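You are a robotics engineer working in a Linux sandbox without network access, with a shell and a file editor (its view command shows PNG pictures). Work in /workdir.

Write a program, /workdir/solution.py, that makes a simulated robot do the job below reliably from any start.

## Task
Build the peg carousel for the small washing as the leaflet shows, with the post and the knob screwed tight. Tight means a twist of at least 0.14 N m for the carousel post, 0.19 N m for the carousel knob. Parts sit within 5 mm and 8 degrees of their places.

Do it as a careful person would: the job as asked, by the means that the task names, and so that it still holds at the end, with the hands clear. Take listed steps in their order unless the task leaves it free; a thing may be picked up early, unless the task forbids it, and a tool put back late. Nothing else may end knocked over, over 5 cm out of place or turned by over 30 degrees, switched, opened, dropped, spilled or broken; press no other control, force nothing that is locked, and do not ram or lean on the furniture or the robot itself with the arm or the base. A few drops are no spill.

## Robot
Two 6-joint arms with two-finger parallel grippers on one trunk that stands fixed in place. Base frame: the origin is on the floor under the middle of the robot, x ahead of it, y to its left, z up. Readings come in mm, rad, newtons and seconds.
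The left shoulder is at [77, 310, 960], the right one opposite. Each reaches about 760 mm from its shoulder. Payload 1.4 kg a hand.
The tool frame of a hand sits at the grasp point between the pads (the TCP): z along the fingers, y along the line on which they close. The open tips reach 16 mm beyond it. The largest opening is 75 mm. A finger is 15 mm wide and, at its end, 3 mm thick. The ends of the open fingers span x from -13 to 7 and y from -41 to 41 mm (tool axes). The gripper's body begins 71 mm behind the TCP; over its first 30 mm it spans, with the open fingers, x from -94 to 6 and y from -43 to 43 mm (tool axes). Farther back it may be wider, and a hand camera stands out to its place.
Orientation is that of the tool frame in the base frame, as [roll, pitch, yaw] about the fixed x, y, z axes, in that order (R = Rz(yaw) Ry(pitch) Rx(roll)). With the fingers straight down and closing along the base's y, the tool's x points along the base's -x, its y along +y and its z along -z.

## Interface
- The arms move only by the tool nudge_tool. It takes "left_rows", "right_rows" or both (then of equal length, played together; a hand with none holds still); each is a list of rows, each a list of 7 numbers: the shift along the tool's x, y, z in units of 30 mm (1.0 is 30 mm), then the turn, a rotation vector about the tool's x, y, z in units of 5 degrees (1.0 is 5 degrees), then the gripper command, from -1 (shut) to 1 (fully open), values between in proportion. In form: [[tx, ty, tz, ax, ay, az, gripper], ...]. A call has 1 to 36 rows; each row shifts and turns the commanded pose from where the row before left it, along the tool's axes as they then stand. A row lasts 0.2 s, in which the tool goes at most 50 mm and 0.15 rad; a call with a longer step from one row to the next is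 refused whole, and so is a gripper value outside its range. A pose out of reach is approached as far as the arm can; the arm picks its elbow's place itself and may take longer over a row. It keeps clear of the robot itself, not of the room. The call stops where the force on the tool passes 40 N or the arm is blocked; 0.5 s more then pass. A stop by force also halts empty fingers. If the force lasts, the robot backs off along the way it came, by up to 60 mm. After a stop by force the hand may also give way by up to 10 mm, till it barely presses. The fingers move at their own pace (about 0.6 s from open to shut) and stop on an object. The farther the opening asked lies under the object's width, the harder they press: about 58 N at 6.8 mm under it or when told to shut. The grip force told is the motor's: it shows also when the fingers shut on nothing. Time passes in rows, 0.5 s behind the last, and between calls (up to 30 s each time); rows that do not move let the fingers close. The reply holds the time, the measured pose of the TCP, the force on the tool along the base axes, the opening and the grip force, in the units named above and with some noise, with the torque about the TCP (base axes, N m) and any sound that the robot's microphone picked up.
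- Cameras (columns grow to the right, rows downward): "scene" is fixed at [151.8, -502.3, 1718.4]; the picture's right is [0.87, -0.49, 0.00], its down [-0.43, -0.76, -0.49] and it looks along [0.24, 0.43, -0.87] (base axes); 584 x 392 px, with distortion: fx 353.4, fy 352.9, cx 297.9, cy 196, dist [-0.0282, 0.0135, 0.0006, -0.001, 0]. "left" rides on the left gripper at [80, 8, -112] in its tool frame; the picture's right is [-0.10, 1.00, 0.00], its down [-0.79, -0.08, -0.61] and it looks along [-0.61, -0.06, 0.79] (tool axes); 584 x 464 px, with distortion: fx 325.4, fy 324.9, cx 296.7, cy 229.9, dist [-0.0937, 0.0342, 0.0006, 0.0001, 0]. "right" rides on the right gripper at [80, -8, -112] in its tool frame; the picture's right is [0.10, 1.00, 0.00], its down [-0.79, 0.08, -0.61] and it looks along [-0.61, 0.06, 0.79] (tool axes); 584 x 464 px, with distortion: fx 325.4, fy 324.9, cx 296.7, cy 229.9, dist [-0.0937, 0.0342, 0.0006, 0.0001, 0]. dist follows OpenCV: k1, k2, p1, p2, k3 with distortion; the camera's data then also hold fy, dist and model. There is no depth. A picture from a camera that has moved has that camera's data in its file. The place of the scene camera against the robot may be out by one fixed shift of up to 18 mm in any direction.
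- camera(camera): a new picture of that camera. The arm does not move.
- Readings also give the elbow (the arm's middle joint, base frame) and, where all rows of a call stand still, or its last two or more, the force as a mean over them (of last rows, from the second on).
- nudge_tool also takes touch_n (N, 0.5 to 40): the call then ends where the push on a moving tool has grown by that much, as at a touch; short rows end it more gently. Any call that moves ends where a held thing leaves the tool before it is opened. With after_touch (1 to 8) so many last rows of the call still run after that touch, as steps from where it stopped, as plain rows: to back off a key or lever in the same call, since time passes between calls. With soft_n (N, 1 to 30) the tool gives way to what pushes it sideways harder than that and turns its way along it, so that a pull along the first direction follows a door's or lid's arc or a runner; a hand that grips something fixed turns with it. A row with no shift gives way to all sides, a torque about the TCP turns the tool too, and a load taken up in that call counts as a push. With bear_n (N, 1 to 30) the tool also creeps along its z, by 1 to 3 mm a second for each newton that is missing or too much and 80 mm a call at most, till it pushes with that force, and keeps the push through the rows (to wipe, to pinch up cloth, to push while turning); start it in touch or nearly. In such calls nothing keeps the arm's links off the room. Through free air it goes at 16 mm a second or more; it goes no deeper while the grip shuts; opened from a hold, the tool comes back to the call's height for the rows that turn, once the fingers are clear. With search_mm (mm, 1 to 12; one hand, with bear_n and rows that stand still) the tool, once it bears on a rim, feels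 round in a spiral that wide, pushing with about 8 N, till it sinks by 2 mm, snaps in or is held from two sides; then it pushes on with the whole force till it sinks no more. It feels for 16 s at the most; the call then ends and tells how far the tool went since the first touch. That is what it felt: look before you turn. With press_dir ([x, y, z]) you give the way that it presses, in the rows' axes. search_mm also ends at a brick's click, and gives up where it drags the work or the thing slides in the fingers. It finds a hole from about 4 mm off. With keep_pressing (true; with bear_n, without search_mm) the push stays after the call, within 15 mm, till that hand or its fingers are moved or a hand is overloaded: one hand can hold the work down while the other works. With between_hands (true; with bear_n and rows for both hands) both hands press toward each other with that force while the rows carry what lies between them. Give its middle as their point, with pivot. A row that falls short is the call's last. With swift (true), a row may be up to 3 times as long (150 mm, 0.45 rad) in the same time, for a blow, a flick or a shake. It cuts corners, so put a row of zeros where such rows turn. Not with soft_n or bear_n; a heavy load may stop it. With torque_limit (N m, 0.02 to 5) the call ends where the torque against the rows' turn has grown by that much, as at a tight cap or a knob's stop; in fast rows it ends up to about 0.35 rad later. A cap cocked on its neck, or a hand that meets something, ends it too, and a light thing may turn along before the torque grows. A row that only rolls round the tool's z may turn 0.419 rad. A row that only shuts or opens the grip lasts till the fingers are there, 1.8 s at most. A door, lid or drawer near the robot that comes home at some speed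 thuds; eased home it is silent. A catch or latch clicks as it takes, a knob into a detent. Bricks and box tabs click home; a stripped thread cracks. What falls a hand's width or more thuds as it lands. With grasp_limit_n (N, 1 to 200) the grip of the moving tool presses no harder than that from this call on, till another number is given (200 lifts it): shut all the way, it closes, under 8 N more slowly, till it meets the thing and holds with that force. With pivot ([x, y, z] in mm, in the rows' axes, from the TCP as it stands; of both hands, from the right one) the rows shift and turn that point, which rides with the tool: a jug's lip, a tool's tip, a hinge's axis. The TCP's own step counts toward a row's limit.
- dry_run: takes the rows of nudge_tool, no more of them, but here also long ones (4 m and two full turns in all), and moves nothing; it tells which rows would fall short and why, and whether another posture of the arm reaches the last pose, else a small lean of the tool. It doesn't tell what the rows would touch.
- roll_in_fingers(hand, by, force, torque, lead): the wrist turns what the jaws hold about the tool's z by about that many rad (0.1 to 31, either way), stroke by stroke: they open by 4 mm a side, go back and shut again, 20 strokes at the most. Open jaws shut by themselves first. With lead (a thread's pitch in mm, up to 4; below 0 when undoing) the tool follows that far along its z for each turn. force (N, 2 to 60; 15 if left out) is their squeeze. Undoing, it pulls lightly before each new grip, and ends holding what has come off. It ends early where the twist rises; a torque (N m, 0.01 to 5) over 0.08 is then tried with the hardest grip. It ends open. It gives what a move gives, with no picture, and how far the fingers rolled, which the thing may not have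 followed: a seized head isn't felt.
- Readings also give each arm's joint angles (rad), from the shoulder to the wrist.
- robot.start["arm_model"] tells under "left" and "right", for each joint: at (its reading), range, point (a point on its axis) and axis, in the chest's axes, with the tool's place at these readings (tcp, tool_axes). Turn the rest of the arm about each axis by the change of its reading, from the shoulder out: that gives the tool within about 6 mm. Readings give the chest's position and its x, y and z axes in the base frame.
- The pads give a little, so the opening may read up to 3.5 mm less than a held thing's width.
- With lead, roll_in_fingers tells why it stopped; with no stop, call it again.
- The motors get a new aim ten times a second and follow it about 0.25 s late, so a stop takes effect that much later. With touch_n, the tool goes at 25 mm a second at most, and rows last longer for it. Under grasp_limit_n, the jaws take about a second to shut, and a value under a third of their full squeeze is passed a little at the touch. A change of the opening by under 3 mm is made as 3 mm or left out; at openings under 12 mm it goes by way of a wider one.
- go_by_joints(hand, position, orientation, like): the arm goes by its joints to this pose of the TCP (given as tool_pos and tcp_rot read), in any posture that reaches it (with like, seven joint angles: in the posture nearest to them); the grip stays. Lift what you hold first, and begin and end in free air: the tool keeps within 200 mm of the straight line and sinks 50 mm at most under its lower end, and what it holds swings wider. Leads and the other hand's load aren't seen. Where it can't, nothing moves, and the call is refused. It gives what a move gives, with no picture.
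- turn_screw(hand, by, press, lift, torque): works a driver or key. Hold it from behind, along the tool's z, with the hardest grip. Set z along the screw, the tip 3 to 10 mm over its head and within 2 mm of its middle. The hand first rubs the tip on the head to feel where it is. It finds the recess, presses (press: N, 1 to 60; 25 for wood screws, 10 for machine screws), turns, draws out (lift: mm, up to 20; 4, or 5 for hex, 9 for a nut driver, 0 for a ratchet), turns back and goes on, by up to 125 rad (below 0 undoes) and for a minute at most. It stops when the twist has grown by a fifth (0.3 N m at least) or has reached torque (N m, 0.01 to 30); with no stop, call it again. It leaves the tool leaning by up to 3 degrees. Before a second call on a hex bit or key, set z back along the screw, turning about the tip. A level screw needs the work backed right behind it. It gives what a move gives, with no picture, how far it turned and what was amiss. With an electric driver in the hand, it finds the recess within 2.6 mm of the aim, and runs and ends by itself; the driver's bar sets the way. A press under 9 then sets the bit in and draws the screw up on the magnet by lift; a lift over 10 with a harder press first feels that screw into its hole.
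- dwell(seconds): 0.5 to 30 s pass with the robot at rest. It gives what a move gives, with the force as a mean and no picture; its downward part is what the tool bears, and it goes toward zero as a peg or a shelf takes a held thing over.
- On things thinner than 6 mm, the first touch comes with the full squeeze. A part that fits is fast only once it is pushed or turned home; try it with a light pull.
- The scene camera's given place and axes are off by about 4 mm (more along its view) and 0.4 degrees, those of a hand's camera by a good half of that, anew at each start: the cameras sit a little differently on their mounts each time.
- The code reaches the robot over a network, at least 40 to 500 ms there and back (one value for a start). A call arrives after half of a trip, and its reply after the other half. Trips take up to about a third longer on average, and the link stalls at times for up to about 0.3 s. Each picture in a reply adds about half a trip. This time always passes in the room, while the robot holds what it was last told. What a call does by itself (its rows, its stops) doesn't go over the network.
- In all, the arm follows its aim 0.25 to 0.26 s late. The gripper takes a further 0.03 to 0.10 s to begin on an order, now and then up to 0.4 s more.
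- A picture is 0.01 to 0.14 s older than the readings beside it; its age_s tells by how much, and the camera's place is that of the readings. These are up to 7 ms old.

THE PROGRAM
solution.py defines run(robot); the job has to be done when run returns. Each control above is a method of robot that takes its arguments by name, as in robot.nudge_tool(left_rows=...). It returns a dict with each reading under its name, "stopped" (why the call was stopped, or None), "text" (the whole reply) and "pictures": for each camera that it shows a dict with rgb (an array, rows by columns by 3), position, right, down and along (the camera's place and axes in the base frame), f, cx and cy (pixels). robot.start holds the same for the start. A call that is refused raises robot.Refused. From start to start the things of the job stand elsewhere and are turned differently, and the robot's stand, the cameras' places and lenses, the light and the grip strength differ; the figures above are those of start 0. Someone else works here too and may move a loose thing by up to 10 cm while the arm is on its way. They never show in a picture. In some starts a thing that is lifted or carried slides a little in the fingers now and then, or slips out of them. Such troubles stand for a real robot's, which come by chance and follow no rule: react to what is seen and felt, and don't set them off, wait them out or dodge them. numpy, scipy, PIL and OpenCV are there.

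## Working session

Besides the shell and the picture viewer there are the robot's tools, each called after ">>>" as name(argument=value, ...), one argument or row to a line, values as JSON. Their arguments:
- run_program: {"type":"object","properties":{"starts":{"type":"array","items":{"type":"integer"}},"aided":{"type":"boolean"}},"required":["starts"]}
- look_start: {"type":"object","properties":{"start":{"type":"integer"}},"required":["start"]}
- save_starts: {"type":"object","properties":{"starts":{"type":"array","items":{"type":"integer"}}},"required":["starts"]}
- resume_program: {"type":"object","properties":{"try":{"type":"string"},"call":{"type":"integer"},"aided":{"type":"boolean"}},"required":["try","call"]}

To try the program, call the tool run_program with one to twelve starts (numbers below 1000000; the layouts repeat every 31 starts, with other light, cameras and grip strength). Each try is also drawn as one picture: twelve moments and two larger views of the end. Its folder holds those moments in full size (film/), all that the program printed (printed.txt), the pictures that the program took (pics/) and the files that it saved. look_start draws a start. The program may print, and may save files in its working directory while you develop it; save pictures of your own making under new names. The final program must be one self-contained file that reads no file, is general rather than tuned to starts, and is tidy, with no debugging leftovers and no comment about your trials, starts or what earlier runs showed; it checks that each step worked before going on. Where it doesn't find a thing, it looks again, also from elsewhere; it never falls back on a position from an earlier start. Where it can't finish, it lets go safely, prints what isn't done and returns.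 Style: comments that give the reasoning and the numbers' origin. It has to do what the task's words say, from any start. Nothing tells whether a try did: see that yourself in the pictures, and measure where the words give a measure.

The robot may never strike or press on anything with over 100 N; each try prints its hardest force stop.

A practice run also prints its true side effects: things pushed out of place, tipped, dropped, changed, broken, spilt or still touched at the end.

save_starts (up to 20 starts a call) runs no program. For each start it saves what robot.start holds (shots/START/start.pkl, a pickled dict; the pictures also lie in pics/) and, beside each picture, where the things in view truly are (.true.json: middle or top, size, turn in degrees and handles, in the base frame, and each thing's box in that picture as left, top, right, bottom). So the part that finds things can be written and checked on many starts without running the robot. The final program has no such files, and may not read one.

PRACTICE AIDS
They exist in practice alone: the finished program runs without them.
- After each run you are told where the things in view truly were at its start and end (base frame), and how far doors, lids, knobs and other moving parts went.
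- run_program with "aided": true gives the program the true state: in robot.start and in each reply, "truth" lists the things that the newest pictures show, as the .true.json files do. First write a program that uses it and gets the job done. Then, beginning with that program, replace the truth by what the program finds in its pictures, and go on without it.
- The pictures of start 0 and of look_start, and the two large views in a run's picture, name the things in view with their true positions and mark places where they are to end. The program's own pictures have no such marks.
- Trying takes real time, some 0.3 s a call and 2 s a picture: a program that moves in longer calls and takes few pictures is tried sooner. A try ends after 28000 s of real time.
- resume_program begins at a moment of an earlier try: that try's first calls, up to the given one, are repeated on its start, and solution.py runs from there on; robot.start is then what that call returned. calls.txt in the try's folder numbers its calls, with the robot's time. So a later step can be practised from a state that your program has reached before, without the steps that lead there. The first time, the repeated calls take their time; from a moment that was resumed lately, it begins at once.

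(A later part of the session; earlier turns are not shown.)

```bash
cd /workdir/dev; cat src/g_moves.py
```

```text
# --------------------------------------------------------------------------- taking and fitting

# For each round part: the width that is gripped, the height (on the part) of the fingers' lowest
# corner, and how far beyond the TCP the pads meet the part's axis.
ROUND_GRIPS = {"foot": (6.2, 24.8, 12.5), "post": (14, 162, 2), "hub": (24, 29, 8), "disc": (36, 4.5, 12),
               "knob": (34, 3, 9), "peg": (21, 48.5, 10)}
# For each part: how far it is drawn up to come free, how high over its seat it can be carried in, and
# how high over its seat the close fit begins.
HEIGHTS = {"foot": (5, 5, 0), "dish": (30, 30, 4), "post": (55, 22, 2), "hub": (25, 72, 52), "arm": (35, 36, 22),
           "disc": (20, 34, 10), "knob": (25, 22, 2), "peg": (38, 62, 50)}
BACK = at(z=-32)  # so far a hand stays back along its fingers before it takes and after it lets go
DISH_SLANT = 24.4  # its wall goes out by 10 mm in 22 mm


def round_grip(kind, heading, pitch, depth=None):
    _, floor, usual = ROUND_GRIPS[kind]
    depth = depth or usual
    height = floor + (16 - depth) * np.cos(pitch * DEG) + 6 * abs(np.sin(pitch * DEG))
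    return at(z=height) @ pointing(heading, pitch) @ at(z=-depth)


class Grasp:
    """A hand's pose T in a part's frame, the width that it meets there and how wide it opens for it.

    Where the hand can only get there leaning, it comes at the pose first; the pads then turn the part true.
    """

    def __init__(self, T, width, cost, first=None):
        self.T, self.width, self.cost, self.opening = T, width, cost, width + 16
        self.first = T if first is None else first


def grasps(kind, lying):
    """The ways to take a part. Steep hands see more and hang their camera higher."""
    found = []
    if kind == "arm" and lying:  # across the bar's height; the fingers' lowest corner stays 1 mm over the floor
        for side, heading, x, pitch in itertools.product((-90, 90), (0, 180), (-10, 22), range(-50, 51, 10)):
            depth = 16 - (5.5 - 6.5 * abs(np.sin(pitch * DEG))) / np.cos(pitch * DEG)
            found.append(Grasp(at(x, 0, 28.3) @ turn(x=side) @ pointing(heading, pitch) @ at(z=-depth), 11.4, abs(pitch)))
    elif kind == "arm":
        for heading, x, pitch, lean in itertools.product((0, 180), (-15, 10), range(-20, 51, 10), (0, -6, 6, -12, 12)):
            T = at(x, 0, 28) @ pointing(heading, pitch) @ at(z=-8)
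            found.append(Grasp(T, 9.7, abs(pitch) + 5 * abs(lean) + x / 5, at(z=28) @ turn(x=lean) @ at(z=-28) @ T))
    elif kind == "dish":
        for pitch, heading, s in itertools.product(range(0, 61, 10), range(0, 360, 15), (-1, 1)):
            T = at(yaw=heading) @ at(0, s * 61.5, 15.5) @ turn(x=-s * DISH_SLANT) @ pointing(0, pitch) @ at(z=-11)
            found.append(Grasp(T, 2.9, pitch))
    elif lying:  # slanting, so that the hand is over the table before and over the part after
        for pitch, heading in itertools.product(range(-70, 71, 10), range(0, 360, 90)):
            found.append(Grasp(round_grip(kind, heading, pitch, 11.5), ROUND_GRIPS[kind][0], abs(pitch)))
    else:
        for pitch, heading in itertools.product(range(0, 61, 10), range(0, 360, 15)):
            found.append(Grasp(round_grip(kind, heading, pitch), ROUND_GRIPS[kind][0], pitch))
    return found


def strain(hand, poses, spare=0.04):
    """A cost that grows towards the joints' ends, infinite out of reach: the worst of some tool poses (or arrays)."""
    q = hand.world.rough_joints(hand.side, np.array(poses))
    room = hand.world.joint_room(hand.side, q)
    return np.where(room > spare, 2 / np.maximum(room, 0.04) + 8 * q[..., 5] ** 2 + 15 * q[..., 4] ** 2, np.inf).max(0)


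class Target:
    """Where a part is to go: a seat in a parent's frame (the base frame for None), once the hub is spun so far."""

    def __init__(self, world, parent, seat, spin=0, cost=0):
        self.parent, self.seat, self.spin, self.cost = parent, seat, spin, cost
        self.T = seat if parent is None else world.spun(parent, spin) @ seat


class Mover:
    """Takes parts and fits them onto or into others."""

    def __init__(self, robot):
        self.rig = Rig(robot)
        self.world, self.hands = self.rig.world, self.rig.hands

    def costs(self, hand, things, targets):
        """For each thing: its grasps, and the cost of carrying it to each of targets with each of them."""
        lift, drop, _ = HEIGHTS[things[0].kind]
        putting = {}
        for thing in things:
            ways = cached(grasps, thing.kind, thing.lies())
            if thing.lies() not in putting:
                T = np.array(targets)[:, None] @ np.array([grasp.T for grasp in ways])
                putting[thing.lies()] = strain(hand, (T, T @ BACK, at(z=drop) @ T)) + [grasp.cost for grasp in ways]
            T = thing.T @ np.array([grasp.first for grasp in ways])
            yield thing, ways, putting[thing.lies()] + strain(hand, (T, T @ BACK, at(z=lift) @ T))

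    def plan(self, things, targets, ignore=()):
        """The easiest (hand, thing, grasp, target) that is in reach and clear at both ends; None if there is none."""
        lift, drop, _ = HEIGHTS[things[0].kind]
        options, rooms, takeable = [], {}, {}
        for hand in self.hands.values():
            for thing, ways, costs in self.costs(hand, things, [target.T for target in targets]):
                costs = costs + [[target.cost] for target in targets]
                options += [(costs[k, g], hand, thing, ways[g], targets[k]) for k, g in np.argwhere(costs < np.inf)]

        def clear(hand, thing, grasp, T, height, spin):
            if (hand, thing, spin) not in rooms:
                rooms[hand, thing, spin] = Room(hand, [thing, *ignore], other=False, spin=spin)
            local = cached(hand_balls, round(grasp.opening))
            return all(rooms[hand, thing, spin].clearance(hand.joints(P), local) > 0.5
                       for P in (T, T @ BACK, raised(T, height / 2), raised(T, height)))

        patience = 1500  # each check takes some ms
        for cost, hand, thing, grasp, target in sorted(options, key=lambda o: o[0]):
            if (hand, thing, grasp) not in takeable:
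                takeable[hand, thing, grasp] = clear(hand, thing, grasp, thing.T @ grasp.first, lift, 0)
            if takeable[hand, thing, grasp]:
                if clear(hand, thing, grasp, raised(target.T, 3) @ grasp.T, drop, target.spin):
                    note("plan", cost, hand.side, thing.kind, "grasp", grasp.cost, "spin", target.spin)
                    return hand, thing, grasp, target
                patience -= 1
                if not patience:
                    break
        return None

    def park(self, hand):
        """Takes a hand out of the other's way, to its own side."""
        s = 1 if hand.side == "left" else -1
        T = pose(pointing(s * 20, 15)[:3, :3], (270, s * 400, 1020))
        if apart(hand.tool(), T) > 40:
            hand.travel(T, None if hand.held else 75)

    def approach(self, hand, thing, grasp):
        """Brings the open fingers round a thing, looking twice on the way."""
        self.park(hand.other)
        hand.travel(thing.T @ grasp.first @ BACK, grasp.opening + 4)
        self.rig.look(hand, thing)
        if thing.sight:
            hand.asked = grasp.opening
            hand.arrive(thing.T @ grasp.first @ at(z=-20), hand.tool()[:3, 2], within=1, tries=2)
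            self.rig.look(hand, thing)
        if not thing.sight:
            thing.doubted = not thing.fitted
            raise Trouble(f"the {thing.kind} isn't where it was")
        hand.slide(thing.T @ grasp.first)

    def grip(self, hand, thing, grasp):
        self.approach(hand, thing, grasp)
        hand.set_opening(0)
        if abs(hand.reading("opening") - grasp.width + 1) > 3.2:
            thing.doubted = True
            raise Trouble(f"the fingers missed the {thing.kind}")
        hand.width = grasp.width
        thing.T = thing.T @ grasp.first @ inv(grasp.T)
        self.world.take(thing, hand.side, spread(0.7, 1.5))

    def take(self, hand, thing, grasp):
        hand.home = thing.T
        self.grip(hand, thing, grasp)
        hand.slide(raised(hand.tool(), HEIGHTS[thing.kind][0]), 7)
        self.world.loosen([thing], spread(0.5, 1.5), np.eye(4))
        self.look_at_load(hand)
        note("in hand", to_step(grasp.T @ thing.T) / [1, 1, 1, DEG, DEG, DEG])

    def look_at_load(self, hand, *focus):
        self.rig.look(hand, *focus)
        if not hand.holds():
            raise Trouble(f"the {hand.held.kind} slipped out of the fingers")

    def let_go(self, hand):
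        hand.set_opening(hand.width + 16)
        hand.slide(hand.tool() @ BACK)

    def set_down(self, hand, T):
        """Puts what a hand holds down at a rest pose."""
        thing, lift = hand.held, HEIGHTS[hand.held.kind][0]
        hand.travel(raised(T, lift) @ inv(thing.T))
        self.look_at_load(hand)
        hand.arrive(raised(T, lift - 8) @ inv(thing.T), point=thing.T[:3, 3])
        hand.slide(T @ inv(thing.T), 5)
        self.world.reset(thing, T, spread([2, 2, 0.5], [1.5, 1.5, 3 if thing.kind in YAW_SIGMA or tilt_of(T) > 45 else 0.01]))
        self.let_go(hand)
        self.rig.look(hand, thing)
        thing.doubted = not thing.sight

    def align(self, hand, eye, parent, seat, height, point, within):
        """Brings the held part that high over its seat, till a picture shows its point within the bound."""
        thing = hand.held
        for _ in range(5):
            hand.arrive(parent.T @ raised(seat, height) @ inv(thing.T), point=apply(thing.T, point), within=0.8 * within)
            self.rig.look(eye, parent, thing)
            miss = self.miss(thing, parent, seat, point)
            if np.hypot(miss[0], miss[1]) < within:
                break
        return miss

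    def miss(self, thing, parent, seat, point=(0, 0, 0)):
        """Where a part's point is, from where it would be if the part were seated."""
        return apply(inv(parent.T @ seat) @ self.world.place(thing), point) - point

    def watch(self, hand, point, distance=190, pitch=15, heading=None, skip=()):
        """Brings a hand's camera to where it sees a point from about that distance, pitch and heading.

        It keeps away from the headings in skip, and tells the one that it took.
        """
        room, local, mount = Room(hand), hand.outline(75), self.world.mount(hand.side)
        radial = bearing(point - BASES[hand.side])
        options = []
        for turned, tipped, far, angle in itertools.product(range(-90, 91, 15), range(0, 51, 10), (1, 1.25, 1.6, 2.2), (15, 30)):
            # Up to 35 degrees from the fingers' direction, the gripper doesn't hide what the camera looks at.
            seen = mount[:3, 3] + far * distance * np.array([-np.sin(angle * DEG), 0, np.cos(angle * DEG)])
            T = at(*point) @ pointing(radial + turned, tipped) @ at(*-seen)
            off = abs(wrap(radial + turned - (radial if heading is None else heading)))
            if not any(abs(wrap(radial + turned - h)) < 25 for h in skip):
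                options.append((strain(hand, [T]) + 0.6 * off + 0.7 * abs(tipped + angle - 20 - pitch) + 70 * far, T))
        clear = (T for cost, T in sorted(options, key=lambda o: o[0])
                 if cost < np.inf and room.clearance(hand.joints(T), local) > 16)
        for T in itertools.islice(clear, 6):
            with contextlib.suppress(NoWay):
                hand.travel(T, 75)
                return bearing(T[:3, 2] - T[:3, 0])
        raise NoWay("no camera can get a view")

    def spin(self, angle):
        """Turns the hub by as much of that angle as one sweep allows: open fingers take a fitted arm round."""
        world, axis = self.world, at(*self.world.one("hub").T[:3, 3])
        angles = np.linspace(0, angle, 2 + int(abs(angle) / 4))
        turns = np.array([axis @ at(yaw=a) @ inv(axis) for a in angles])
        options = []
        for hand, arm, grasp in itertools.product(self.hands.values(), world.all("arm", fitted=True), cached(grasps, "arm", False)):
            if np.allclose(grasp.first, grasp.T) and not hand.held:
                T = turns @ arm.T @ grasp.T
                costs = np.maximum.accumulate(strain(hand, (T, T @ BACK)))
                options += [(cost + grasp.cost - 2 * abs(angles[k]), k, hand, arm, grasp) for k, cost in enumerate(costs)
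                            if cost < np.inf and (abs(angles[k]) > 20 or k == len(angles) - 1)]
        for _, k, hand, arm, grasp in sorted(options, key=lambda o: o[0])[:600]:
            local = cached(hand_balls, round(grasp.opening))
            if all(Room(hand, [arm], False, angles[i]).clearance(hand.joints(turns[i] @ arm.T @ grasp.T @ back), local) > 2
                   for i in (0, k, k // 2) for back in (np.eye(4), BACK)):
                break
        else:
            raise Trouble("no hand can turn the hub")
        note("spin", angle, angles[k], hand.side)
        self.approach(hand, arm, grasp)
        hand.set_opening(grasp.width + 5)
        axis = at(*world.one("hub").T[:3, 3])
        hand.glide([axis @ at(yaw=angles[k] * t) @ inv(axis) @ arm.T @ grasp.T for t in eased(k + 3)])
        world.loosen(world.rotor(), spread(0, [0, 0, 2]), axis, at(yaw=angles[k]))
        world.rocked(world.all("arm", fitted=True))
        hand.width = grasp.width
        self.let_go(hand)
        world.shaken(0.5)
        self.rig.look(hand, arm, world.one("hub"))
        note("spun", yaw_of(world.one("hub").T))

    def free_places(self, thing, rests, step):
        """Poses on a grid at which a thing could rest, 12 mm from all else and within the span of the trays."""
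        world = self.world
        corners = np.concatenate([apply(t.T, t.shape.corners) for t in world.things if t.kind in TRAYS])
        low, high = corners.min(0)[:2], corners.max(0)[:2]
        bodies = [(t.shape, inv(world.place(t))) for t in world.things if t is not thing]
        for x, y, rest in itertools.product(np.arange(low[0], high[0], step), np.arange(low[1], high[1], step), rests):
            T = at(x, y, world.floor(np.array([x, y, 0]))) @ rest
            points = apply(T, thing.shape.skin[::1 + len(thing.shape.skin) // 60])
            points[:, 2] = np.maximum(points[:, 2], T[2, 3] - rest[2, 3] + 12)  # the floor itself is no obstacle
            if (points[:, :2] > low).all() and all(
                    shape.beyond(apply(back, points), 12) or shape.distance(apply(back, points)).min() > 12 for shape, back in bodies):
                yield T
```

```bash
cd /workdir/dev; cat src/h_job.py
```

```text
# ----------------------------------------------------------------------------------- the job

ORDER = ("dish", "post", "hub", "arm", "disc", "knob", "peg")
SCREWED = {"post": 0.14, "knob": 0.19}  # N m, from the task
# For each part: what it sits on, and how high on that; the screwed ones as they sit before they are turned.
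STACK = {"dish": ("foot", 20), "post": ("foot", 30), "hub": ("post", 150), "disc": ("hub", 38), "knob": ("post", 208)}
LEADS = {"arm": (TENON_X, 0, 0)}  # the point that goes in first, where that isn't the origin


class Builder(Mover):
    """The steps of the leaflet."""
    # Spots that cover the table as far as the hands reach, with the middle of each hand's half first.
    SPOTS = {"left": [(400, 490), (540, 490), (460, 220), (400, 620), (400, 360), (560, 330), (520, 640), (340, 200)],
             "right": [(380, -110), (520, -110), (430, 40), (380, -240), (520, -240), (340, 20), (540, 20), (300, -110)]}

    # Finding

    def missing(self):
        counts = {**KIT, **dict.fromkeys(TRAYS, 1)}
        return [kind for kind, count in counts.items() if len(self.world.all(kind, doubted=False)) < count]

    def scan(self, hand, spot, distance, least_share, **view):
        """Looks at a spot and searches the picture for all that is missing."""
        if abs(hand.other.tool()[1, 3] - spot[1]) < 330:
            self.park(hand.other)
        with contextlib.suppress(NoWay):
            self.watch(hand, np.array([*spot[:2], TRAY_Z + 15]), distance, pitch=0, **view)
            picture = self.rig.look(hand, *(t for t in self.world.things if not t.fitted))
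            Finder(self.world, picture, hand.side, self.rig.openings(), least_share).find_all()
            note("missing", self.missing())

    def sweep(self, least):
        """Goes over the table, for so many rounds of views at the least, till nothing is missing."""
        for k, spots in enumerate(2 * list(zip(*self.SPOTS.values()))):
            for hand, spot in zip(self.hands.values(), spots):
                own = {"arm", "knob", "arm tray"} if hand.side == "left" else set(KIT) - {"arm", "knob"} | {"peg tray"}
                if k < least or own & set(self.missing()) or k > 3 and self.missing():
                    self.scan(hand, spot, 330 if k < 8 else 260, 0.8 if k < 8 else 0.5, heading=0 if k < 8 else None)

    def survey(self):
        world = self.world
        self.sweep(2)
        if not all(world.one(kind) for kind in ("foot", "post", *TRAYS)):
            raise Trouble("not found: " + ", ".join(self.missing()))
        # The leaflet stands behind the foot, beyond both trays; a wall along their far edges keeps the hands off it.
        far = max(apply(t.T, t.shape.corners)[:, 0].max() for t in world.things if t.kind in TRAYS)
        world.add("leaflet", at(far + 5, world.one("foot").T[1, 3], TABLE_Z), np.zeros((6, 6)))
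        world.charted = TABLE_Z

    def search(self):
        """Finds again what was moved or dropped: round where it was last, then all over the table."""
        for thing in [t for t in self.world.things if t.doubted]:
            spot = thing.T[:3, 3]
            nearer = sorted(self.hands.values(), key=lambda h: np.linalg.norm(spot - BASES[h.side]))
            for hand, turned in ((nearer[0], 0), (nearer[0], 50), (nearer[0], -50), (nearer[1], 0)):
                if thing in self.world.things and thing.doubted:
                    self.scan(hand, spot, 270, 0.7, heading=bearing(spot - BASES[hand.side]) + turned)
        if any(t.doubted for t in self.world.things):
            self.sweep(0)
        for thing in [t for t in self.world.things if t.doubted]:
            self.world.remove(thing)

    # The foot

    def place_foot(self):
        """The arms are short, so the foot is slid to where both hands reach all that has to go on it."""
        self.search()
        world, foot = self.world, self.world.one("foot")
        if foot is None:
            raise Trouble("the foot can't be found")
        room = [(t.shape, inv(t.T)) for t in world.things if t is not foot]

        def effort(T):
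            total = 0
            for kind, z in (("dish", 20), ("post", 30), ("hub", 174), ("disc", 212), ("knob", 232), ("arm", 178), ("peg", 162)):
                out = {"arm": 31 - TENON_X, "peg": 31 - TENON_X + EYE_X}.get(kind, 0)
                seats = [T @ at(z=z, yaw=yaw) @ at(out) for yaw in range(0, 360, 20)]
                costs = [[c.min() for _, _, c in self.costs(hand, world.all(kind), seats)] for hand in self.hands.values()]
                costs = np.minimum(np.min(costs, 0), [150 if t.lies() else 1000 for t in world.all(kind)])
                total += costs.max(initial=0) + costs.sum() / 6
            return total + 0.03 * apart(T, foot.T)

        def way_clear(T):
            rim = foot.shape.skin[foot.shape.skin[:, 2] < 20][::3]
            points = np.concatenate([apply(P, rim) for P in between(foot.T, T)])
            return all(shape.distance(apply(back, points)).min() > 4 for shape, back in room)

        places = [T for T in self.free_places(foot, [at(yaw=yaw_of(foot.T))], 20) if T[2, 3] == TABLE_Z and way_clear(T)]
        efforts = [effort(T) for T in places + [foot.T]]
        goal = (places + [foot.T])[np.argmin(efforts)]
        note("foot", foot.T[:2, 3], goal[:2, 3], min(efforts), efforts[-1], len(places))
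        if apart(goal, foot.T) > 15:
            self.drag_foot(goal)

    def drag_foot(self, goal):
        """Slides the foot by its stud. It takes about 12 N, at which the soft arm trails by some 50 mm."""
        world, foot = self.world, self.world.one("foot")
        plan = self.plan([foot], [Target(world, None, goal)])
        if plan is None:
            raise Trouble("no hand can slide the foot")
        hand, _, grasp, _ = plan
        self.grip(hand, foot, grasp)
        aim = world.place(foot)
        for _ in range(6):
            rest = (goal[:3, 3] - world.place(foot)[:3, 3]) * [1, 1, 0]
            if np.linalg.norm(rest) < 8 or not hand.holds():
                break
            aim = moved(aim, rest)
            hand.slide(raised(aim, 10) @ grasp.T, 10)

        def here():
            return at(*world.place(foot)[:2, 3], TABLE_Z, yaw_of(world.place(foot)))

        for _ in range(2):  # takes the pull off, so that the hand doesn't spring on when it opens
            hand.slide(here() @ grasp.T, 10)
        world.reset(foot, here(), spread([3, 3, 0.05], [0.03, 0.03, 0.01]))
        self.let_go(hand)
        self.rig.look(hand, foot)
        foot.doubted = not foot.sight
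        if foot.doubted or apart(foot.T, goal) > 20:
            raise Trouble("the foot didn't get to its place")

    # Mounting

    def targets(self, kind, spins=(0,)):
        """The free places for a kind of part, with the hub spun by each of these angles."""
        world = self.world
        if kind == "arm":
            places = [(world.one("hub"), T @ at(-TENON_X, 0, 4)) for T in SOCKETS]
        elif kind == "peg":
            places = [(arm, at(EYE_X, 0, -16, yaw)) for arm in world.all("arm") for yaw in (0, 180)]
        else:
            places = [(world.one(STACK[kind][0]), at(z=STACK[kind][1], yaw=yaw)) for yaw in range(0, 360, 15)]
        targets = []
        for parent, T in places:
            gap = min((apart(parent.T @ T, t.T) for t in world.all(kind, fitted=True)), default=50)
            if gap > 20:  # arms side by side leave room at the other sockets for a hand that comes level
                targets += [Target(world, parent, T, a, (30 + abs(a) / 5) * (a != 0) + 10 * (kind == "arm" and gap > 110))
                            for a in spins]
        return targets

    def choices(self, kind):
        """The loose parts to choose from, in groups. A lying arm goes in as early as it can, while there is room."""
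        loose = self.world.all(kind, fitted=False)

        def covers(upper, lower):
            points = np.concatenate([apply(raised(lower.T, z), lower.shape.skin) for z in (6, 14, 22, 30)])
            return upper is not lower and upper.shape.distance(apply(inv(upper.T), points)).min() < 3

        lying = [t for t in loose if t.lies()]
        free = [t for t in lying if not any(covers(upper, t) for upper in loose)]
        above = [t for t in loose if t not in lying and any(covers(t, lower) for lower in lying)]
        standing = [t for t in loose if t not in lying]
        return [group for group in ([free] if self.world.all("arm", fitted=True) else []) + [above, standing, free, lying] if group]

    def fetch(self, kind):
        """Takes a part that can then be brought to a free place, spinning the hub or re-laying the part if need be."""
        for _ in range(8):
            self.search()
            spinning = kind in ("arm", "peg") and self.world.all("arm", fitted=True)
            targets = self.targets(kind, range(-170, 181, 10) if spinning else (0,))
            for things in self.choices(kind):
                plan = self.plan(things, targets) or self.plan_relay(things, targets)
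                if plan:
                    break
            else:
                raise Trouble(f"no {kind} is to be found where a hand can take it")
            hand, thing, grasp, target = plan
            if target.spin:
                self.spin(target.spin)
                continue
            self.take(hand, thing, grasp)
            if target.parent:
                return hand
            self.set_down(hand, target.T)
        raise Trouble(f"the {kind} can't be brought within reach")

    def plan_relay(self, things, targets):
        """A plan that lays a part down at a free place, from where a hand can then bring it to one of targets."""
        for thing in things:
            rest = at(z=-self.world.floor(thing.T[:3, 3])) @ at(*-thing.T[:2, 3]) @ thing.T
            if not thing.lies() and thing.kind in ("peg", "post"):
                continue  # they would topple
            rest = RESTS["arm"][2][0] if thing.kind == "arm" and not thing.lies() else rest
            yaws = range(0, 360, 30) if thing.kind in ("arm", "peg", "post") else (0,)
            ghosts = [Thing(thing.kind, T, None) for T in self.free_places(thing, [at(yaw=a) @ rest for a in yaws], 45)]
            if not ghosts:
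                continue
            hands, extra = self.hands.values(), np.array([[target.cost] for target in targets])
            second = np.min([[(c + extra).min() for _, _, c in self.costs(h, ghosts, [t.T for t in targets])] for h in hands], 0)
            first = np.min([next(self.costs(h, [thing], [g.T for g in ghosts]))[2].min(1) for h in hands], 0)
            for k in np.argsort(first + second)[:40]:
                if first[k] + second[k] < np.inf and self.plan([ghosts[k]], targets, ignore=[thing]):
                    plan = self.plan([thing], [Target(self.world, None, ghosts[k].T)])
                    if plan:
                        note("relay", ghosts[k].T[:3, 3])
                        return plan
        return None

    def best_target(self, hand):
        """The easiest free place for the part as it now sits in the fingers."""
        thing, drop = hand.held, HEIGHTS[hand.held.kind][1]
        room, local = Room(hand, other=False), cached(hand_balls, round(hand.width + 16))
        options = []
        for target in self.targets(thing.kind):
            T = target.T @ inv(thing.T)
            poses = [raised(T, 3), raised(T, 3) @ BACK, raised(T, drop)]
            if thing.kind in SCREWED:  # a place from which the thread can be started is better
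                target.cost += min(strain(hand, [target.T @ at(yaw=-45) @ inv(thing.T)]), 50)
            options.append((strain(hand, poses, 0.015) + target.cost, poses, target))
        for cost, poses, target in sorted(options, key=lambda o: o[0]):
            if cost < np.inf and all(room.clearance(hand.joints(T), local) > 0 for T in poses):
                return target
        raise NoWay(f"the {thing.kind} sits so in the fingers that it can't be brought in")

    def mount(self, kind):
        world, (_, drop, rim) = self.world, HEIGHTS[kind]
        hand = next((h for h in self.hands.values() if h.held), None) or self.fetch(kind)
        thing, target = hand.held, self.best_target(hand)
        parent, seat = target.parent, target.seat
        self.park(hand.other)
        hand.travel(parent.T @ raised(seat, drop) @ inv(thing.T))
        self.look_at_load(hand, parent)
        eye = hand
        if kind == "post" or hand.tool()[2, 2] > -0.4:  # its own camera can't see the joint
            eye, headings = hand.other, []
            for _ in range(2):
                spot = apply(parent.T @ seat, LEADS.get(kind, (0, 0, 0))) + (rim + 20) * UP
                headings.append(self.watch(eye, spot, 200, skip=headings))
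                self.rig.look(eye, parent, thing)
        self.insert(hand, eye, parent, seat, rim)
        if kind in SCREWED:
            self.start_thread(hand, parent.T @ raised(seat, -1.5))
        pivot = adjoint(at(TENON_X, 0, 11) if kind == "arm" else np.eye(4))
        play = spread([0.5, 0.5, 0.5], [1, 2, 2] if kind in YAW_SIGMA else [1, 1, 0.01])
        # An arm hangs down by 4 degrees, as far as its tenon's play allows.
        droop = at(TENON_X + 7) @ turn(y=3) @ at(-TENON_X - 7) if kind == "arm" else np.eye(4)
        world.seat(thing, parent, seat @ droop, pivot @ play @ pivot.T)
        thing.fitted = True
        self.let_go(hand)
        world.shaken(0.3, 1)
        world.rocked([parent] if kind == "peg" else world.all("arm") if kind == "disc" else [])
        self.rig.look(hand, thing, parent)
        note("after", thing.sight, to_step(inv(parent.T @ seat) @ thing.T) / [1, 1, 1, DEG, DEG, DEG])

    def insert(self, hand, eye, parent, seat, rim):
        thing, point = hand.held, LEADS.get(hand.held.kind, (0, 0, 0))

        def lower(height, pace):
            hand.slide(parent.T @ raised(seat, height) @ inv(thing.T), pace)
            self.rig.look(eye, parent, thing)
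            miss = self.miss(thing, parent, seat, point)
            note("lowered to", height, miss, hand.reading("contact_force"))
            return miss

        for _ in range(5):
            note("aligned", self.align(hand, eye, parent, seat, rim + 3, point, 0.4 if thing.kind in ("arm", "peg", "disc") else 0.9))
            if parent.sight is False and thing.kind != "hub" or thing.sight is False or not hand.holds():
                raise Trouble(f"the {thing.kind} or its place can't be made out")
            if rim < 6 or lower(rim - 5, 3)[2] < rim - 2.2:
                miss = lower(-1.5, 5)
                if miss[2] < 1.5 and np.hypot(miss[0], miss[1]) < 2:
                    return
            hand.slide(parent.T @ raised(seat, rim + 5) @ inv(thing.T), 5)
            self.world.shaken(0.3, 0.5)
            self.world.rocked([parent] if thing.kind == "peg" else [])
        raise Trouble(f"the {thing.kind} doesn't go in")

    # Screwing

    def start_thread(self, hand, T):
        """Turns the held part on as far as the wrist goes, so that it can't topple when it is let go."""
        room, local = Room(hand, other=True), cached(hand_balls, round(hand.width + 16))
        poses = (T @ at(yaw=-angle) @ inv(hand.held.T) for angle in range(0, 121, 4))
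        poses = list(itertools.takewhile(lambda P: strain(hand, (P, P @ BACK)) < np.inf
                                         and room.clearance(hand.joints(P), local) > 0, poses))
        note("start thread", 4 * len(poses))
        if len(poses) > 3:
            hand.glide(poses + poses[-1:], torque_limit=0.12)

    def plan_strokes(self, thing):
        """The hand, pitch and headings (falling, as a screw is tightened) of the longest clear stroke."""
        best = (0,)
        centre, local = at(*thing.T[:3, 3]), cached(hand_balls, ROUND_GRIPS[thing.kind][0] + 14)
        for hand, pitch in itertools.product(self.hands.values(), range(0, 51, 5)):
            room = Room(hand, [thing], other=False)
            headings = bearing(centre[:3, 3] - BASES[hand.side]) + np.arange(90, -91, -6)

            def free(heading):
                T = centre @ round_grip(thing.kind, heading, pitch)
                return strain(hand, (T, raised(T, 4), raised(T, -7))) < np.inf and room.clearance(hand.joints(T), local) > 0.5

            for usable, run in itertools.groupby(headings, free):
                run = list(run)
                if usable and len(run) - pitch / 10 > best[0]:
                    best = (len(run) - pitch / 10, hand, pitch, run)
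        if best[0] < 2:
            raise Trouble(f"no hand can turn the {thing.kind}")
        return best[1:]

    def screw(self, kind):
        world, thing = self.world, self.world.one(kind)
        hand, pitch, headings = self.plan_strokes(thing)
        note("strokes", hand.side, pitch, headings[0], headings[-1])
        self.park(hand.other)
        width, middle = ROUND_GRIPS[kind][0], headings[len(headings) // 2]

        def grasp(heading):
            return at(*thing.T[:3, 3]) @ round_grip(kind, heading, pitch)

        def heading():
            return middle + wrap(bearing(np.cross(hand.tool()[:3, 1], UP)) - middle)

        def stroke(end, step, **options):
            return hand.glide([grasp(h) for h in np.linspace(heading(), end, 2 + int(abs(end - heading()) / step))], **options)

        def holds_twist():
            start = heading()
            for ahead in (3, 5, 7):
                hand.glide([grasp(start - ahead)] * 4)
                note("proof", start - ahead - heading(), hand.reading("ft_torque"), hand.reading("contact_force"))
                if hand.reading("ft_torque")[2] > 0.3:
                    return True
            return False

        hand.travel(raised(grasp(middle), 4), 75)
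        self.rig.look(hand, thing, world.one("dish"))
        hand.asked = width + 14
        hand.arrive(grasp(middle), tries=2)
        turned, tight = 0, False
        while not tight:
            if turned > 8 * 360:
                raise Trouble(f"the {kind} doesn't get tight")
            stroke(headings[0], 6)
            hand.set_opening(0)
            if abs(hand.reading("opening") - width + 1) > 3.2:
                raise Trouble(f"the fingers missed the {kind}")
            while not tight:
                stopped = stroke(headings[-1], 4, torque_limit=0.12)
                tight = (stopped or hand.reading("ft_torque")[2] > 0.22) and holds_twist()
                if not stopped:
                    break
            angle = headings[0] - heading()
            turned += angle
            note("stroke", turned, tight, hand.reading("ft_torque"), hand.reading("opening"))
            if tight:
                hand.glide([grasp(heading())] * 2)
            hand.set_opening(75 if tight else width + 14)
            hand.settle()
            world.loosen([thing], spread([0.05, 0.05, 0.4], 0.01), motion=at(z=-angle / 360 * (turned < 5 * 360)))
            world.shaken(3 if tight else 1.5, 3)
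            self.rig.look(hand, thing, *world.all("hub", fitted=True), world.one("dish"))
            note("height", thing.T[:3, 3])

    # The whole

    def recover(self, give_back):
        """After a trouble: notes what was dropped, frees the hands and, if so told, puts back what they hold."""
        world = self.world
        for hand in self.hands.values():
            thing = hand.held
            if thing:
                self.rig.look(hand)
                if not hand.holds() or thing.sight is False and thing.kind == "dish":
                    T = world.place(thing)
                    world.reset(thing, at(*T[:2, 3], world.floor(T[:3, 3]), yaw_of(T)), spread([5, 5, 0.5], [1, 1, 5]))
                    thing.doubted, thing = True, None
            if thing is None and hand.asked < 10:
                hand.set_opening(hand.reading("opening") + 16)
            if Room(hand).clearance(world.joints[hand.side], hand.outline()) < 4:
                T = raised(hand.tool(), HEIGHTS[thing.kind][1]) if thing else hand.tool() @ BACK
                if hand.reaches(T):
                    hand.slide(T, 6)
            if thing and give_back:
                self.set_down(hand, hand.home)

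    def attempt(self, step, *arguments):
        for tries in range(1, 7):
            try:
                return step(*arguments)
            except Trouble as trouble:
                print(f"again: {trouble}")
                note("TROUBLE", trouble)
                if tries == 6:
                    raise
                self.recover(give_back=tries % 2 == 0 or isinstance(trouble, NoWay))

    def build(self):
        self.survey()
        self.attempt(self.place_foot)
        for kind in ORDER:
            while len(self.world.all(kind, fitted=True)) < KIT[kind]:
                note("=====", kind)
                self.attempt(self.mount, kind)
            if kind in SCREWED:
                note("=====", "screw", kind)
                self.attempt(self.screw, kind)
        for hand in self.hands.values():
            self.park(hand)


def note(*words):
    pass
```

```bash
cd /workdir/dev; cat hz.py lg.sh ov.py t5.py build.py ed.py; ls /workdir/runs | tail -8; ls /workdir/runs/028_start0
```

```text
"""dev harness: call counting, checkpoints, logs"""
import os, traceback
from dl import *
class Counted:
    def __init__(s,robot,n=0): s.rb=robot; s.start=robot.start; s.Refused=robot.Refused; s.n=n; s.truth=robot.start.get('truth'); s.pics=0; s.t=robot.start.get('time_s',0)
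    def __getattr__(s,name):
        f=getattr(s.rb,name)
        def g(**k):
            s.n+=1; r=f(**k)
            if r.get('truth'): s.truth=r['truth']
            if name=='camera': s.pics+=1
            s.t=r.get('time_s',s.t)
            extra=[l for l in r.get('text','').split('\n') if l and not l.startswith(('left_','right_','time_s','chest','truth','left joints','right joints'))]
            if name!='camera' and (extra or r.get('stopped')): log('TEXT',extra,'| stopped' if r.get('stopped') else '')
            return r
        return g
LOG=[None]; RB=[None]; LOOKS=[]
def log(*a):
    if LOG[0] is None: LOG[0]=open('log.txt','w')
    print('[%d %.0fs]'%(RB[0].n,RB[0].t) if RB[0] else '',*a,file=LOG[0],flush=True)
def say(*a): log(*a); print(*a)
_fit=World.fit; _see=World.see; FITS=[]
def fit(s,picture,side,thing,others,*a,**k):
    f=_fit(s,picture,side,thing,others,*a,**k)
    if f.count>=12: FITS.append('%s%s %.2f%s/%.1f'%((thing.kind[:5] if thing else 'fing'),'*' if thing and thing.holder else '',f.quality,'' if f.colour>.6 else '(c%.1f)'%f.colour,np.linalg.norm(f.step[:3])))
    return f
def see(s,picture,side,openings,*a,**k):
    FITS.clear(); r=_see(s,picture,side,openings,*a,**k)
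    if RB[0]:
        log('look',len(LOOKS),side,' '.join(FITS)); back=inv(s.tool(side)@s.mount(side))
        LOOKS.append(dict(pic=RB[0].pics,side=side,open=dict(openings),tools={h:back@s.tool(h) for h in BASES},things=[(t.kind,back@s.place(t)) for t in s.things],lens=(picture.focal,picture.centre,picture.dist)))
        cv2.imwrite('look%03d.png'%(len(LOOKS)-1),picture.rgb[...,::-1]); pickle.dump(LOOKS,open('looks.pkl','wb'))
    return r
World.fit=fit; World.see=see
def checkpoint(obj,name):
    rig=getattr(obj,'rig',obj); rb=rig.robot; rig.robot=None
    pickle.dump((obj,rb.n),open('ck_%s.pkl'%name,'wb')); rig.robot=rb; log('CHECKPOINT',name,rb.n)
def begin(robot,ck=None):
    if ck:
        obj,n=pickle.load(open(ck,'rb')); RB[0]=Counted(robot,n); rig=getattr(obj,'rig',obj); rig.robot=RB[0]
        for t in rig.world.things: t.shape=SHAPES[t.kind]
        for h in rig.hands.values(): h.__dict__.setdefault('sure',False)
        return obj
    RB[0]=Counted(robot); return RB[0]
def compare(world,kinds=None):
    out=[]
    for k,T,t in truth_poses(RB[0].truth or []):
        if kinds and k not in kinds or not world.all(k): continue
        c=lambda th:apply(world.place(th),(th.shape.low+th.shape.high)/2)
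        th=min(world.all(k),key=lambda th:np.linalg.norm(c(th)-t['centre']))
        out.append('%s %s tilt %s yaw %s d%s'%(k,np.array(t['centre']),t['tilt'],t['yaw'],(c(th)-t['centre']).round(1)))
    return '; '.join(out)
_arr=Hand.arrive
def arrive(s,T,*a,**k):
    q=s.joints(T); es=[]; send=s.send
    def snd(*a,**k):
        r=send(*a,**k); es.append(' '.join('%5.2f'%v for v in (q-s.world.joints[s.side])/DEG)); return r
    s.send=snd
    try: m=_arr(s,T,*a,**k)
    finally: del s.send
    log('arrive',s.side,'%.2f'%m,(q/DEG).round(0),s.way,' | '.join(es)); return m
Hand.arrive=arrive
def st(h): return '%s p%s op %.1f F%s M%s'%(h.side,h.tool()[:3,3].round(1),h.reading('opening'),h.reading('contact_force'),h.reading('ft_torque'))
def deg(s): return (s*[1,1,1,1/DEG,1/DEG,1/DEG]).round(2)

def _note(*a): log(*[np.round(x,2) if isinstance(x,(np.ndarray,float)) else x for x in a])
prog.note=_note
def survey(M):
    W=M.world; seed(W,RB[0].truth)
    for h in M.hands.values():
        for hd,p in ((0,0),(35 if h.side=='right' else -35,25)):
            c=W.one('arm tray' if h.side=='left' else 'peg tray').T[:3,3]
            h.travel(pose(pointing(hd,p)[:3,:3],[c[0]-120,c[1],1000 if h.side=='right' else 960])); M.rig.look(h)
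def steps(M,names):
    W=M.world
    for i,n in enumerate(names.split()):
        log('=====',n)
        try:
            if n.startswith('screw'): M.screw(W.one(n[5:]))
            else:
                try: M.mount(n.rstrip('0123456789'))
                except Trouble as e:
                    if "isn't where" not in str(e): raise
                    say(e)
                    for th in W.things:
                        c=[T for k,T,t in truth_poses(RB[0].truth) if k==th.kind and not any(apart(T,o.T)<8 for o in W.all(k))]
                        if th.sight is False and c: W.reset(th,c[0],spread([1,1,.05],[.03,.03,1]))
                    M.mount(n.rstrip('0123456789'))
        except Exception: say(n,traceback.format_exc()[-400:]); checkpoint(M,'fail'); return
        log(compare(W,[n.rstrip('0123456789'),'foot'])[:600]); checkpoint(M,n)
RAW=[]
_shoot=Rig.shoot
def record():
    def shoot(s,hand):
        d=s.robot.camera(camera=hand.side)["pictures"][hand.side]; picture=Picture(d)
        s.world.follow(hand.side, joints_for(hand.side, picture.given @ inv(s.world.mounts[hand.side])))
        RAW.append((hand.side,dict(d),dict(s.world.joints),s.openings())); pickle.dump((RB[0].start,RAW),open('raw.pkl','wb'))
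        return picture
    Rig.shoot=shoot
def listing(W):
    TP=truth_poses(RB[0].truth or []); out=[]
    for th in W.things:
        c=apply(W.place(th),(th.shape.low+th.shape.high)/2); m=[(np.linalg.norm(c-t['centre']),t) for k,T,t in TP if k==th.kind]
        n=th.kind+('?' if th.doubted else '')+('' if tilt_of(th.T)<3 else '(%.0f)'%tilt_of(th.T))
        if m: d,tt=min(m,key=lambda x:x[0]); out.append('%s:%.0f%s'%(n,d,'' if abs(tt['tilt']-tilt_of(th.T))<5 else '!T'))
        else: out.append(n)
    return ' '.join(out)
def full(robot):
    record(); M=Builder(begin(robot)); W=M.world; t0=time.time()
    sv=M.survey
    def survey():
        try: sv()
        finally: log('SURVEY',listing(W)); checkpoint(M,'survey'); Rig.shoot=_shoot
    Builder.survey=lambda s,f=Builder.survey:(f(s),log('SURVEY',listing(W)),setattr(Rig,'shoot',_shoot))
    try: M.build(); say('DONE %.0fs real'%(time.time()-t0))
    except Exception:
        log(traceback.format_exc()); say('FAIL',' | '.join(l.strip() for l in traceback.format_exc().split('\n')[-5:])[-260:],[k for k in ORDER if W.all(k,fitted=True)][-1:]); log(listing(W)); checkpoint(M,'fail')
#!/bin/bash
# lg.sh RUN [from-pattern] [to-pattern] ; LOOK=1 shows looks
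f=$(ls -d /workdir/runs/$1*)/log.txt
sed -n "/${2:-.}/,/${3:-ZZZZ}/p" $f | { if [ -z "$LOOK" ]; then grep -v "\] look\|\] arrive\|CHECKPOINT"; else sed 's/\(arrive [a-z]* [0-9.]* \[[^]]*\]\).*/\1/'; fi; } | cut -c1-${W:-170}
"""python ov.py RUN out cols scale ids... ; id may be N or N:x,y,w (crop in upright picture); prefix r for raw"""
from dl import *
import glob
run=glob.glob('/workdir/runs/%s*'%sys.argv[1])[0]; L=pickle.load(open(run+'/looks.pkl','rb')); ims=[]; sc=float(sys.argv[3])
for a in sys.argv[4:]:
    raw=a[0]=='r'; a=a.lstrip('r'); i=int(a.split(':')[0]); i%=len(L); l=L[i]; f,c,d=l['lens']
    P=Picture(dict(rgb=cv2.imread(run+'/look%03d.png'%i)[...,::-1].copy(),f=f[0],fy=f[1],cx=c[0],cy=c[1],dist=d,right=[1,0,0],down=[0,1,0],along=[0,0,1],position=[0,0,0]))
    B=[] if raw else [(hand_outline(l['open'][h]),l['tools'][h]) for h in BASES]+[(SHAPES[k],T) for k,T in l['things']]
    if B: B.append((finger_edges(l['open'][l['side']]),l['tools'][l['side']]))
    if ':' in a:
        x,y,w=map(int,a.split(':')[1].split(',')); k=max(1,round(584*sc/w)); im=overlay(P,B,k); h=w*464//584
        x=min(max(x-w//2,0),584-w); y=min(max(y-h//2,0),464-h); im=im[k*y:k*(y+h),k*x:k*(x+w)]
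    else: im=overlay(P,B,2)
    ims.append(cv2.resize(im,(int(584*sc),int(464*sc)),interpolation=cv2.INTER_AREA))
sheet(ims,'/workdir/v/a.png',int(sys.argv[2]),1,sys.argv[4:])
"""replay the survey offline: t5.py verbose npics run..."""
from hz import *
import hz,glob,sys
class FakeRobot:
    def __init__(s,st): s.start=st; s.truth=st['truth']
V=int(sys.argv[1]); N=int(sys.argv[2]); prog.note=(lambda *a: print('   ',*a)) if V else (lambda *a:0)
for d in sorted(sum([glob.glob('/workdir/runs/'+r) for r in sys.argv[3:]],[])):
    st,raw=pickle.load(open(d+'/raw.pkl','rb')); rb=FakeRobot(st); R=Rig(rb); W=R.world; t=time.time(); ims=[]; miss=[]
    for side,data,joints,op in raw[:N]:
        for s in BASES: W.follow(s,joints[s])
        P=Picture(data); W.see(P,side,op,W.things)
        if V: print(side,' '.join(FITS)[:150])
        Finder(W,P,side,op,0.8).find_all(); ims.append(overlay(P,W.bodies(side,op),1))
        miss.append(sum(max(0,n-len(W.all(k,doubted=False))) for k,n in {**KIT,'arm tray':1,'peg tray':1}.items()))
    hz.RB[0]=rb; print(d.split('/')[-1],'%.0fs'%(time.time()-t),miss,listing(W)); hz.RB[0]=None
sheet(ims,'/workdir/v/a.png',2 if len(ims)<5 else 3,0.75)
import glob,sys
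s=''.join(open(f).read() for f in sorted(glob.glob('/workdir/dev/src/*.py')))
open('/workdir/dev/prog.py','w').write(s)
def sub(p,*pairs):
    p='/workdir/dev/src/'+p; s=open(p).read()
    for a,b in zip(pairs[::2],pairs[1::2]):
        assert s.count(a)>=1,a; s=s.replace(a,b)
    open(p,'w').write(s)
def cut(p,a,b,new):
    p='/workdir/dev/src/'+p; s=open(p).read(); i=s.index(a); j=s.index(b,i) if b else len(s)
    open(p,'w').write(s[:i]+new+s[j:])
024_start0
025_start0
026_start0
027_start1
027_start2
028_start0
028_start1
028_start9
calls.txt
ck_fail.pkl
film
film.png
log.txt
look000.png
look001.png
look002.png
look003.png
look004.png
look005.png
look006.png
look007.png
look008.png
look009.png
look010.png
look011.png
look012.png
look013.png
look014.png
look015.png
look016.png
look017.png
look018.png
look019.png
look020.png
look021.png
look022.png
look023.png
look024.png
look025.png
look026.png
look027.png
look028.png
look029.png
look030.png
look031.png
look032.png
look033.png
look034.png
look035.png
look036.png
look037.png
look038.png
look039.png
look040.png
look041.png
look042.png
looks.pkl
pics
printed.txt
raw.pkl
solution.py
```

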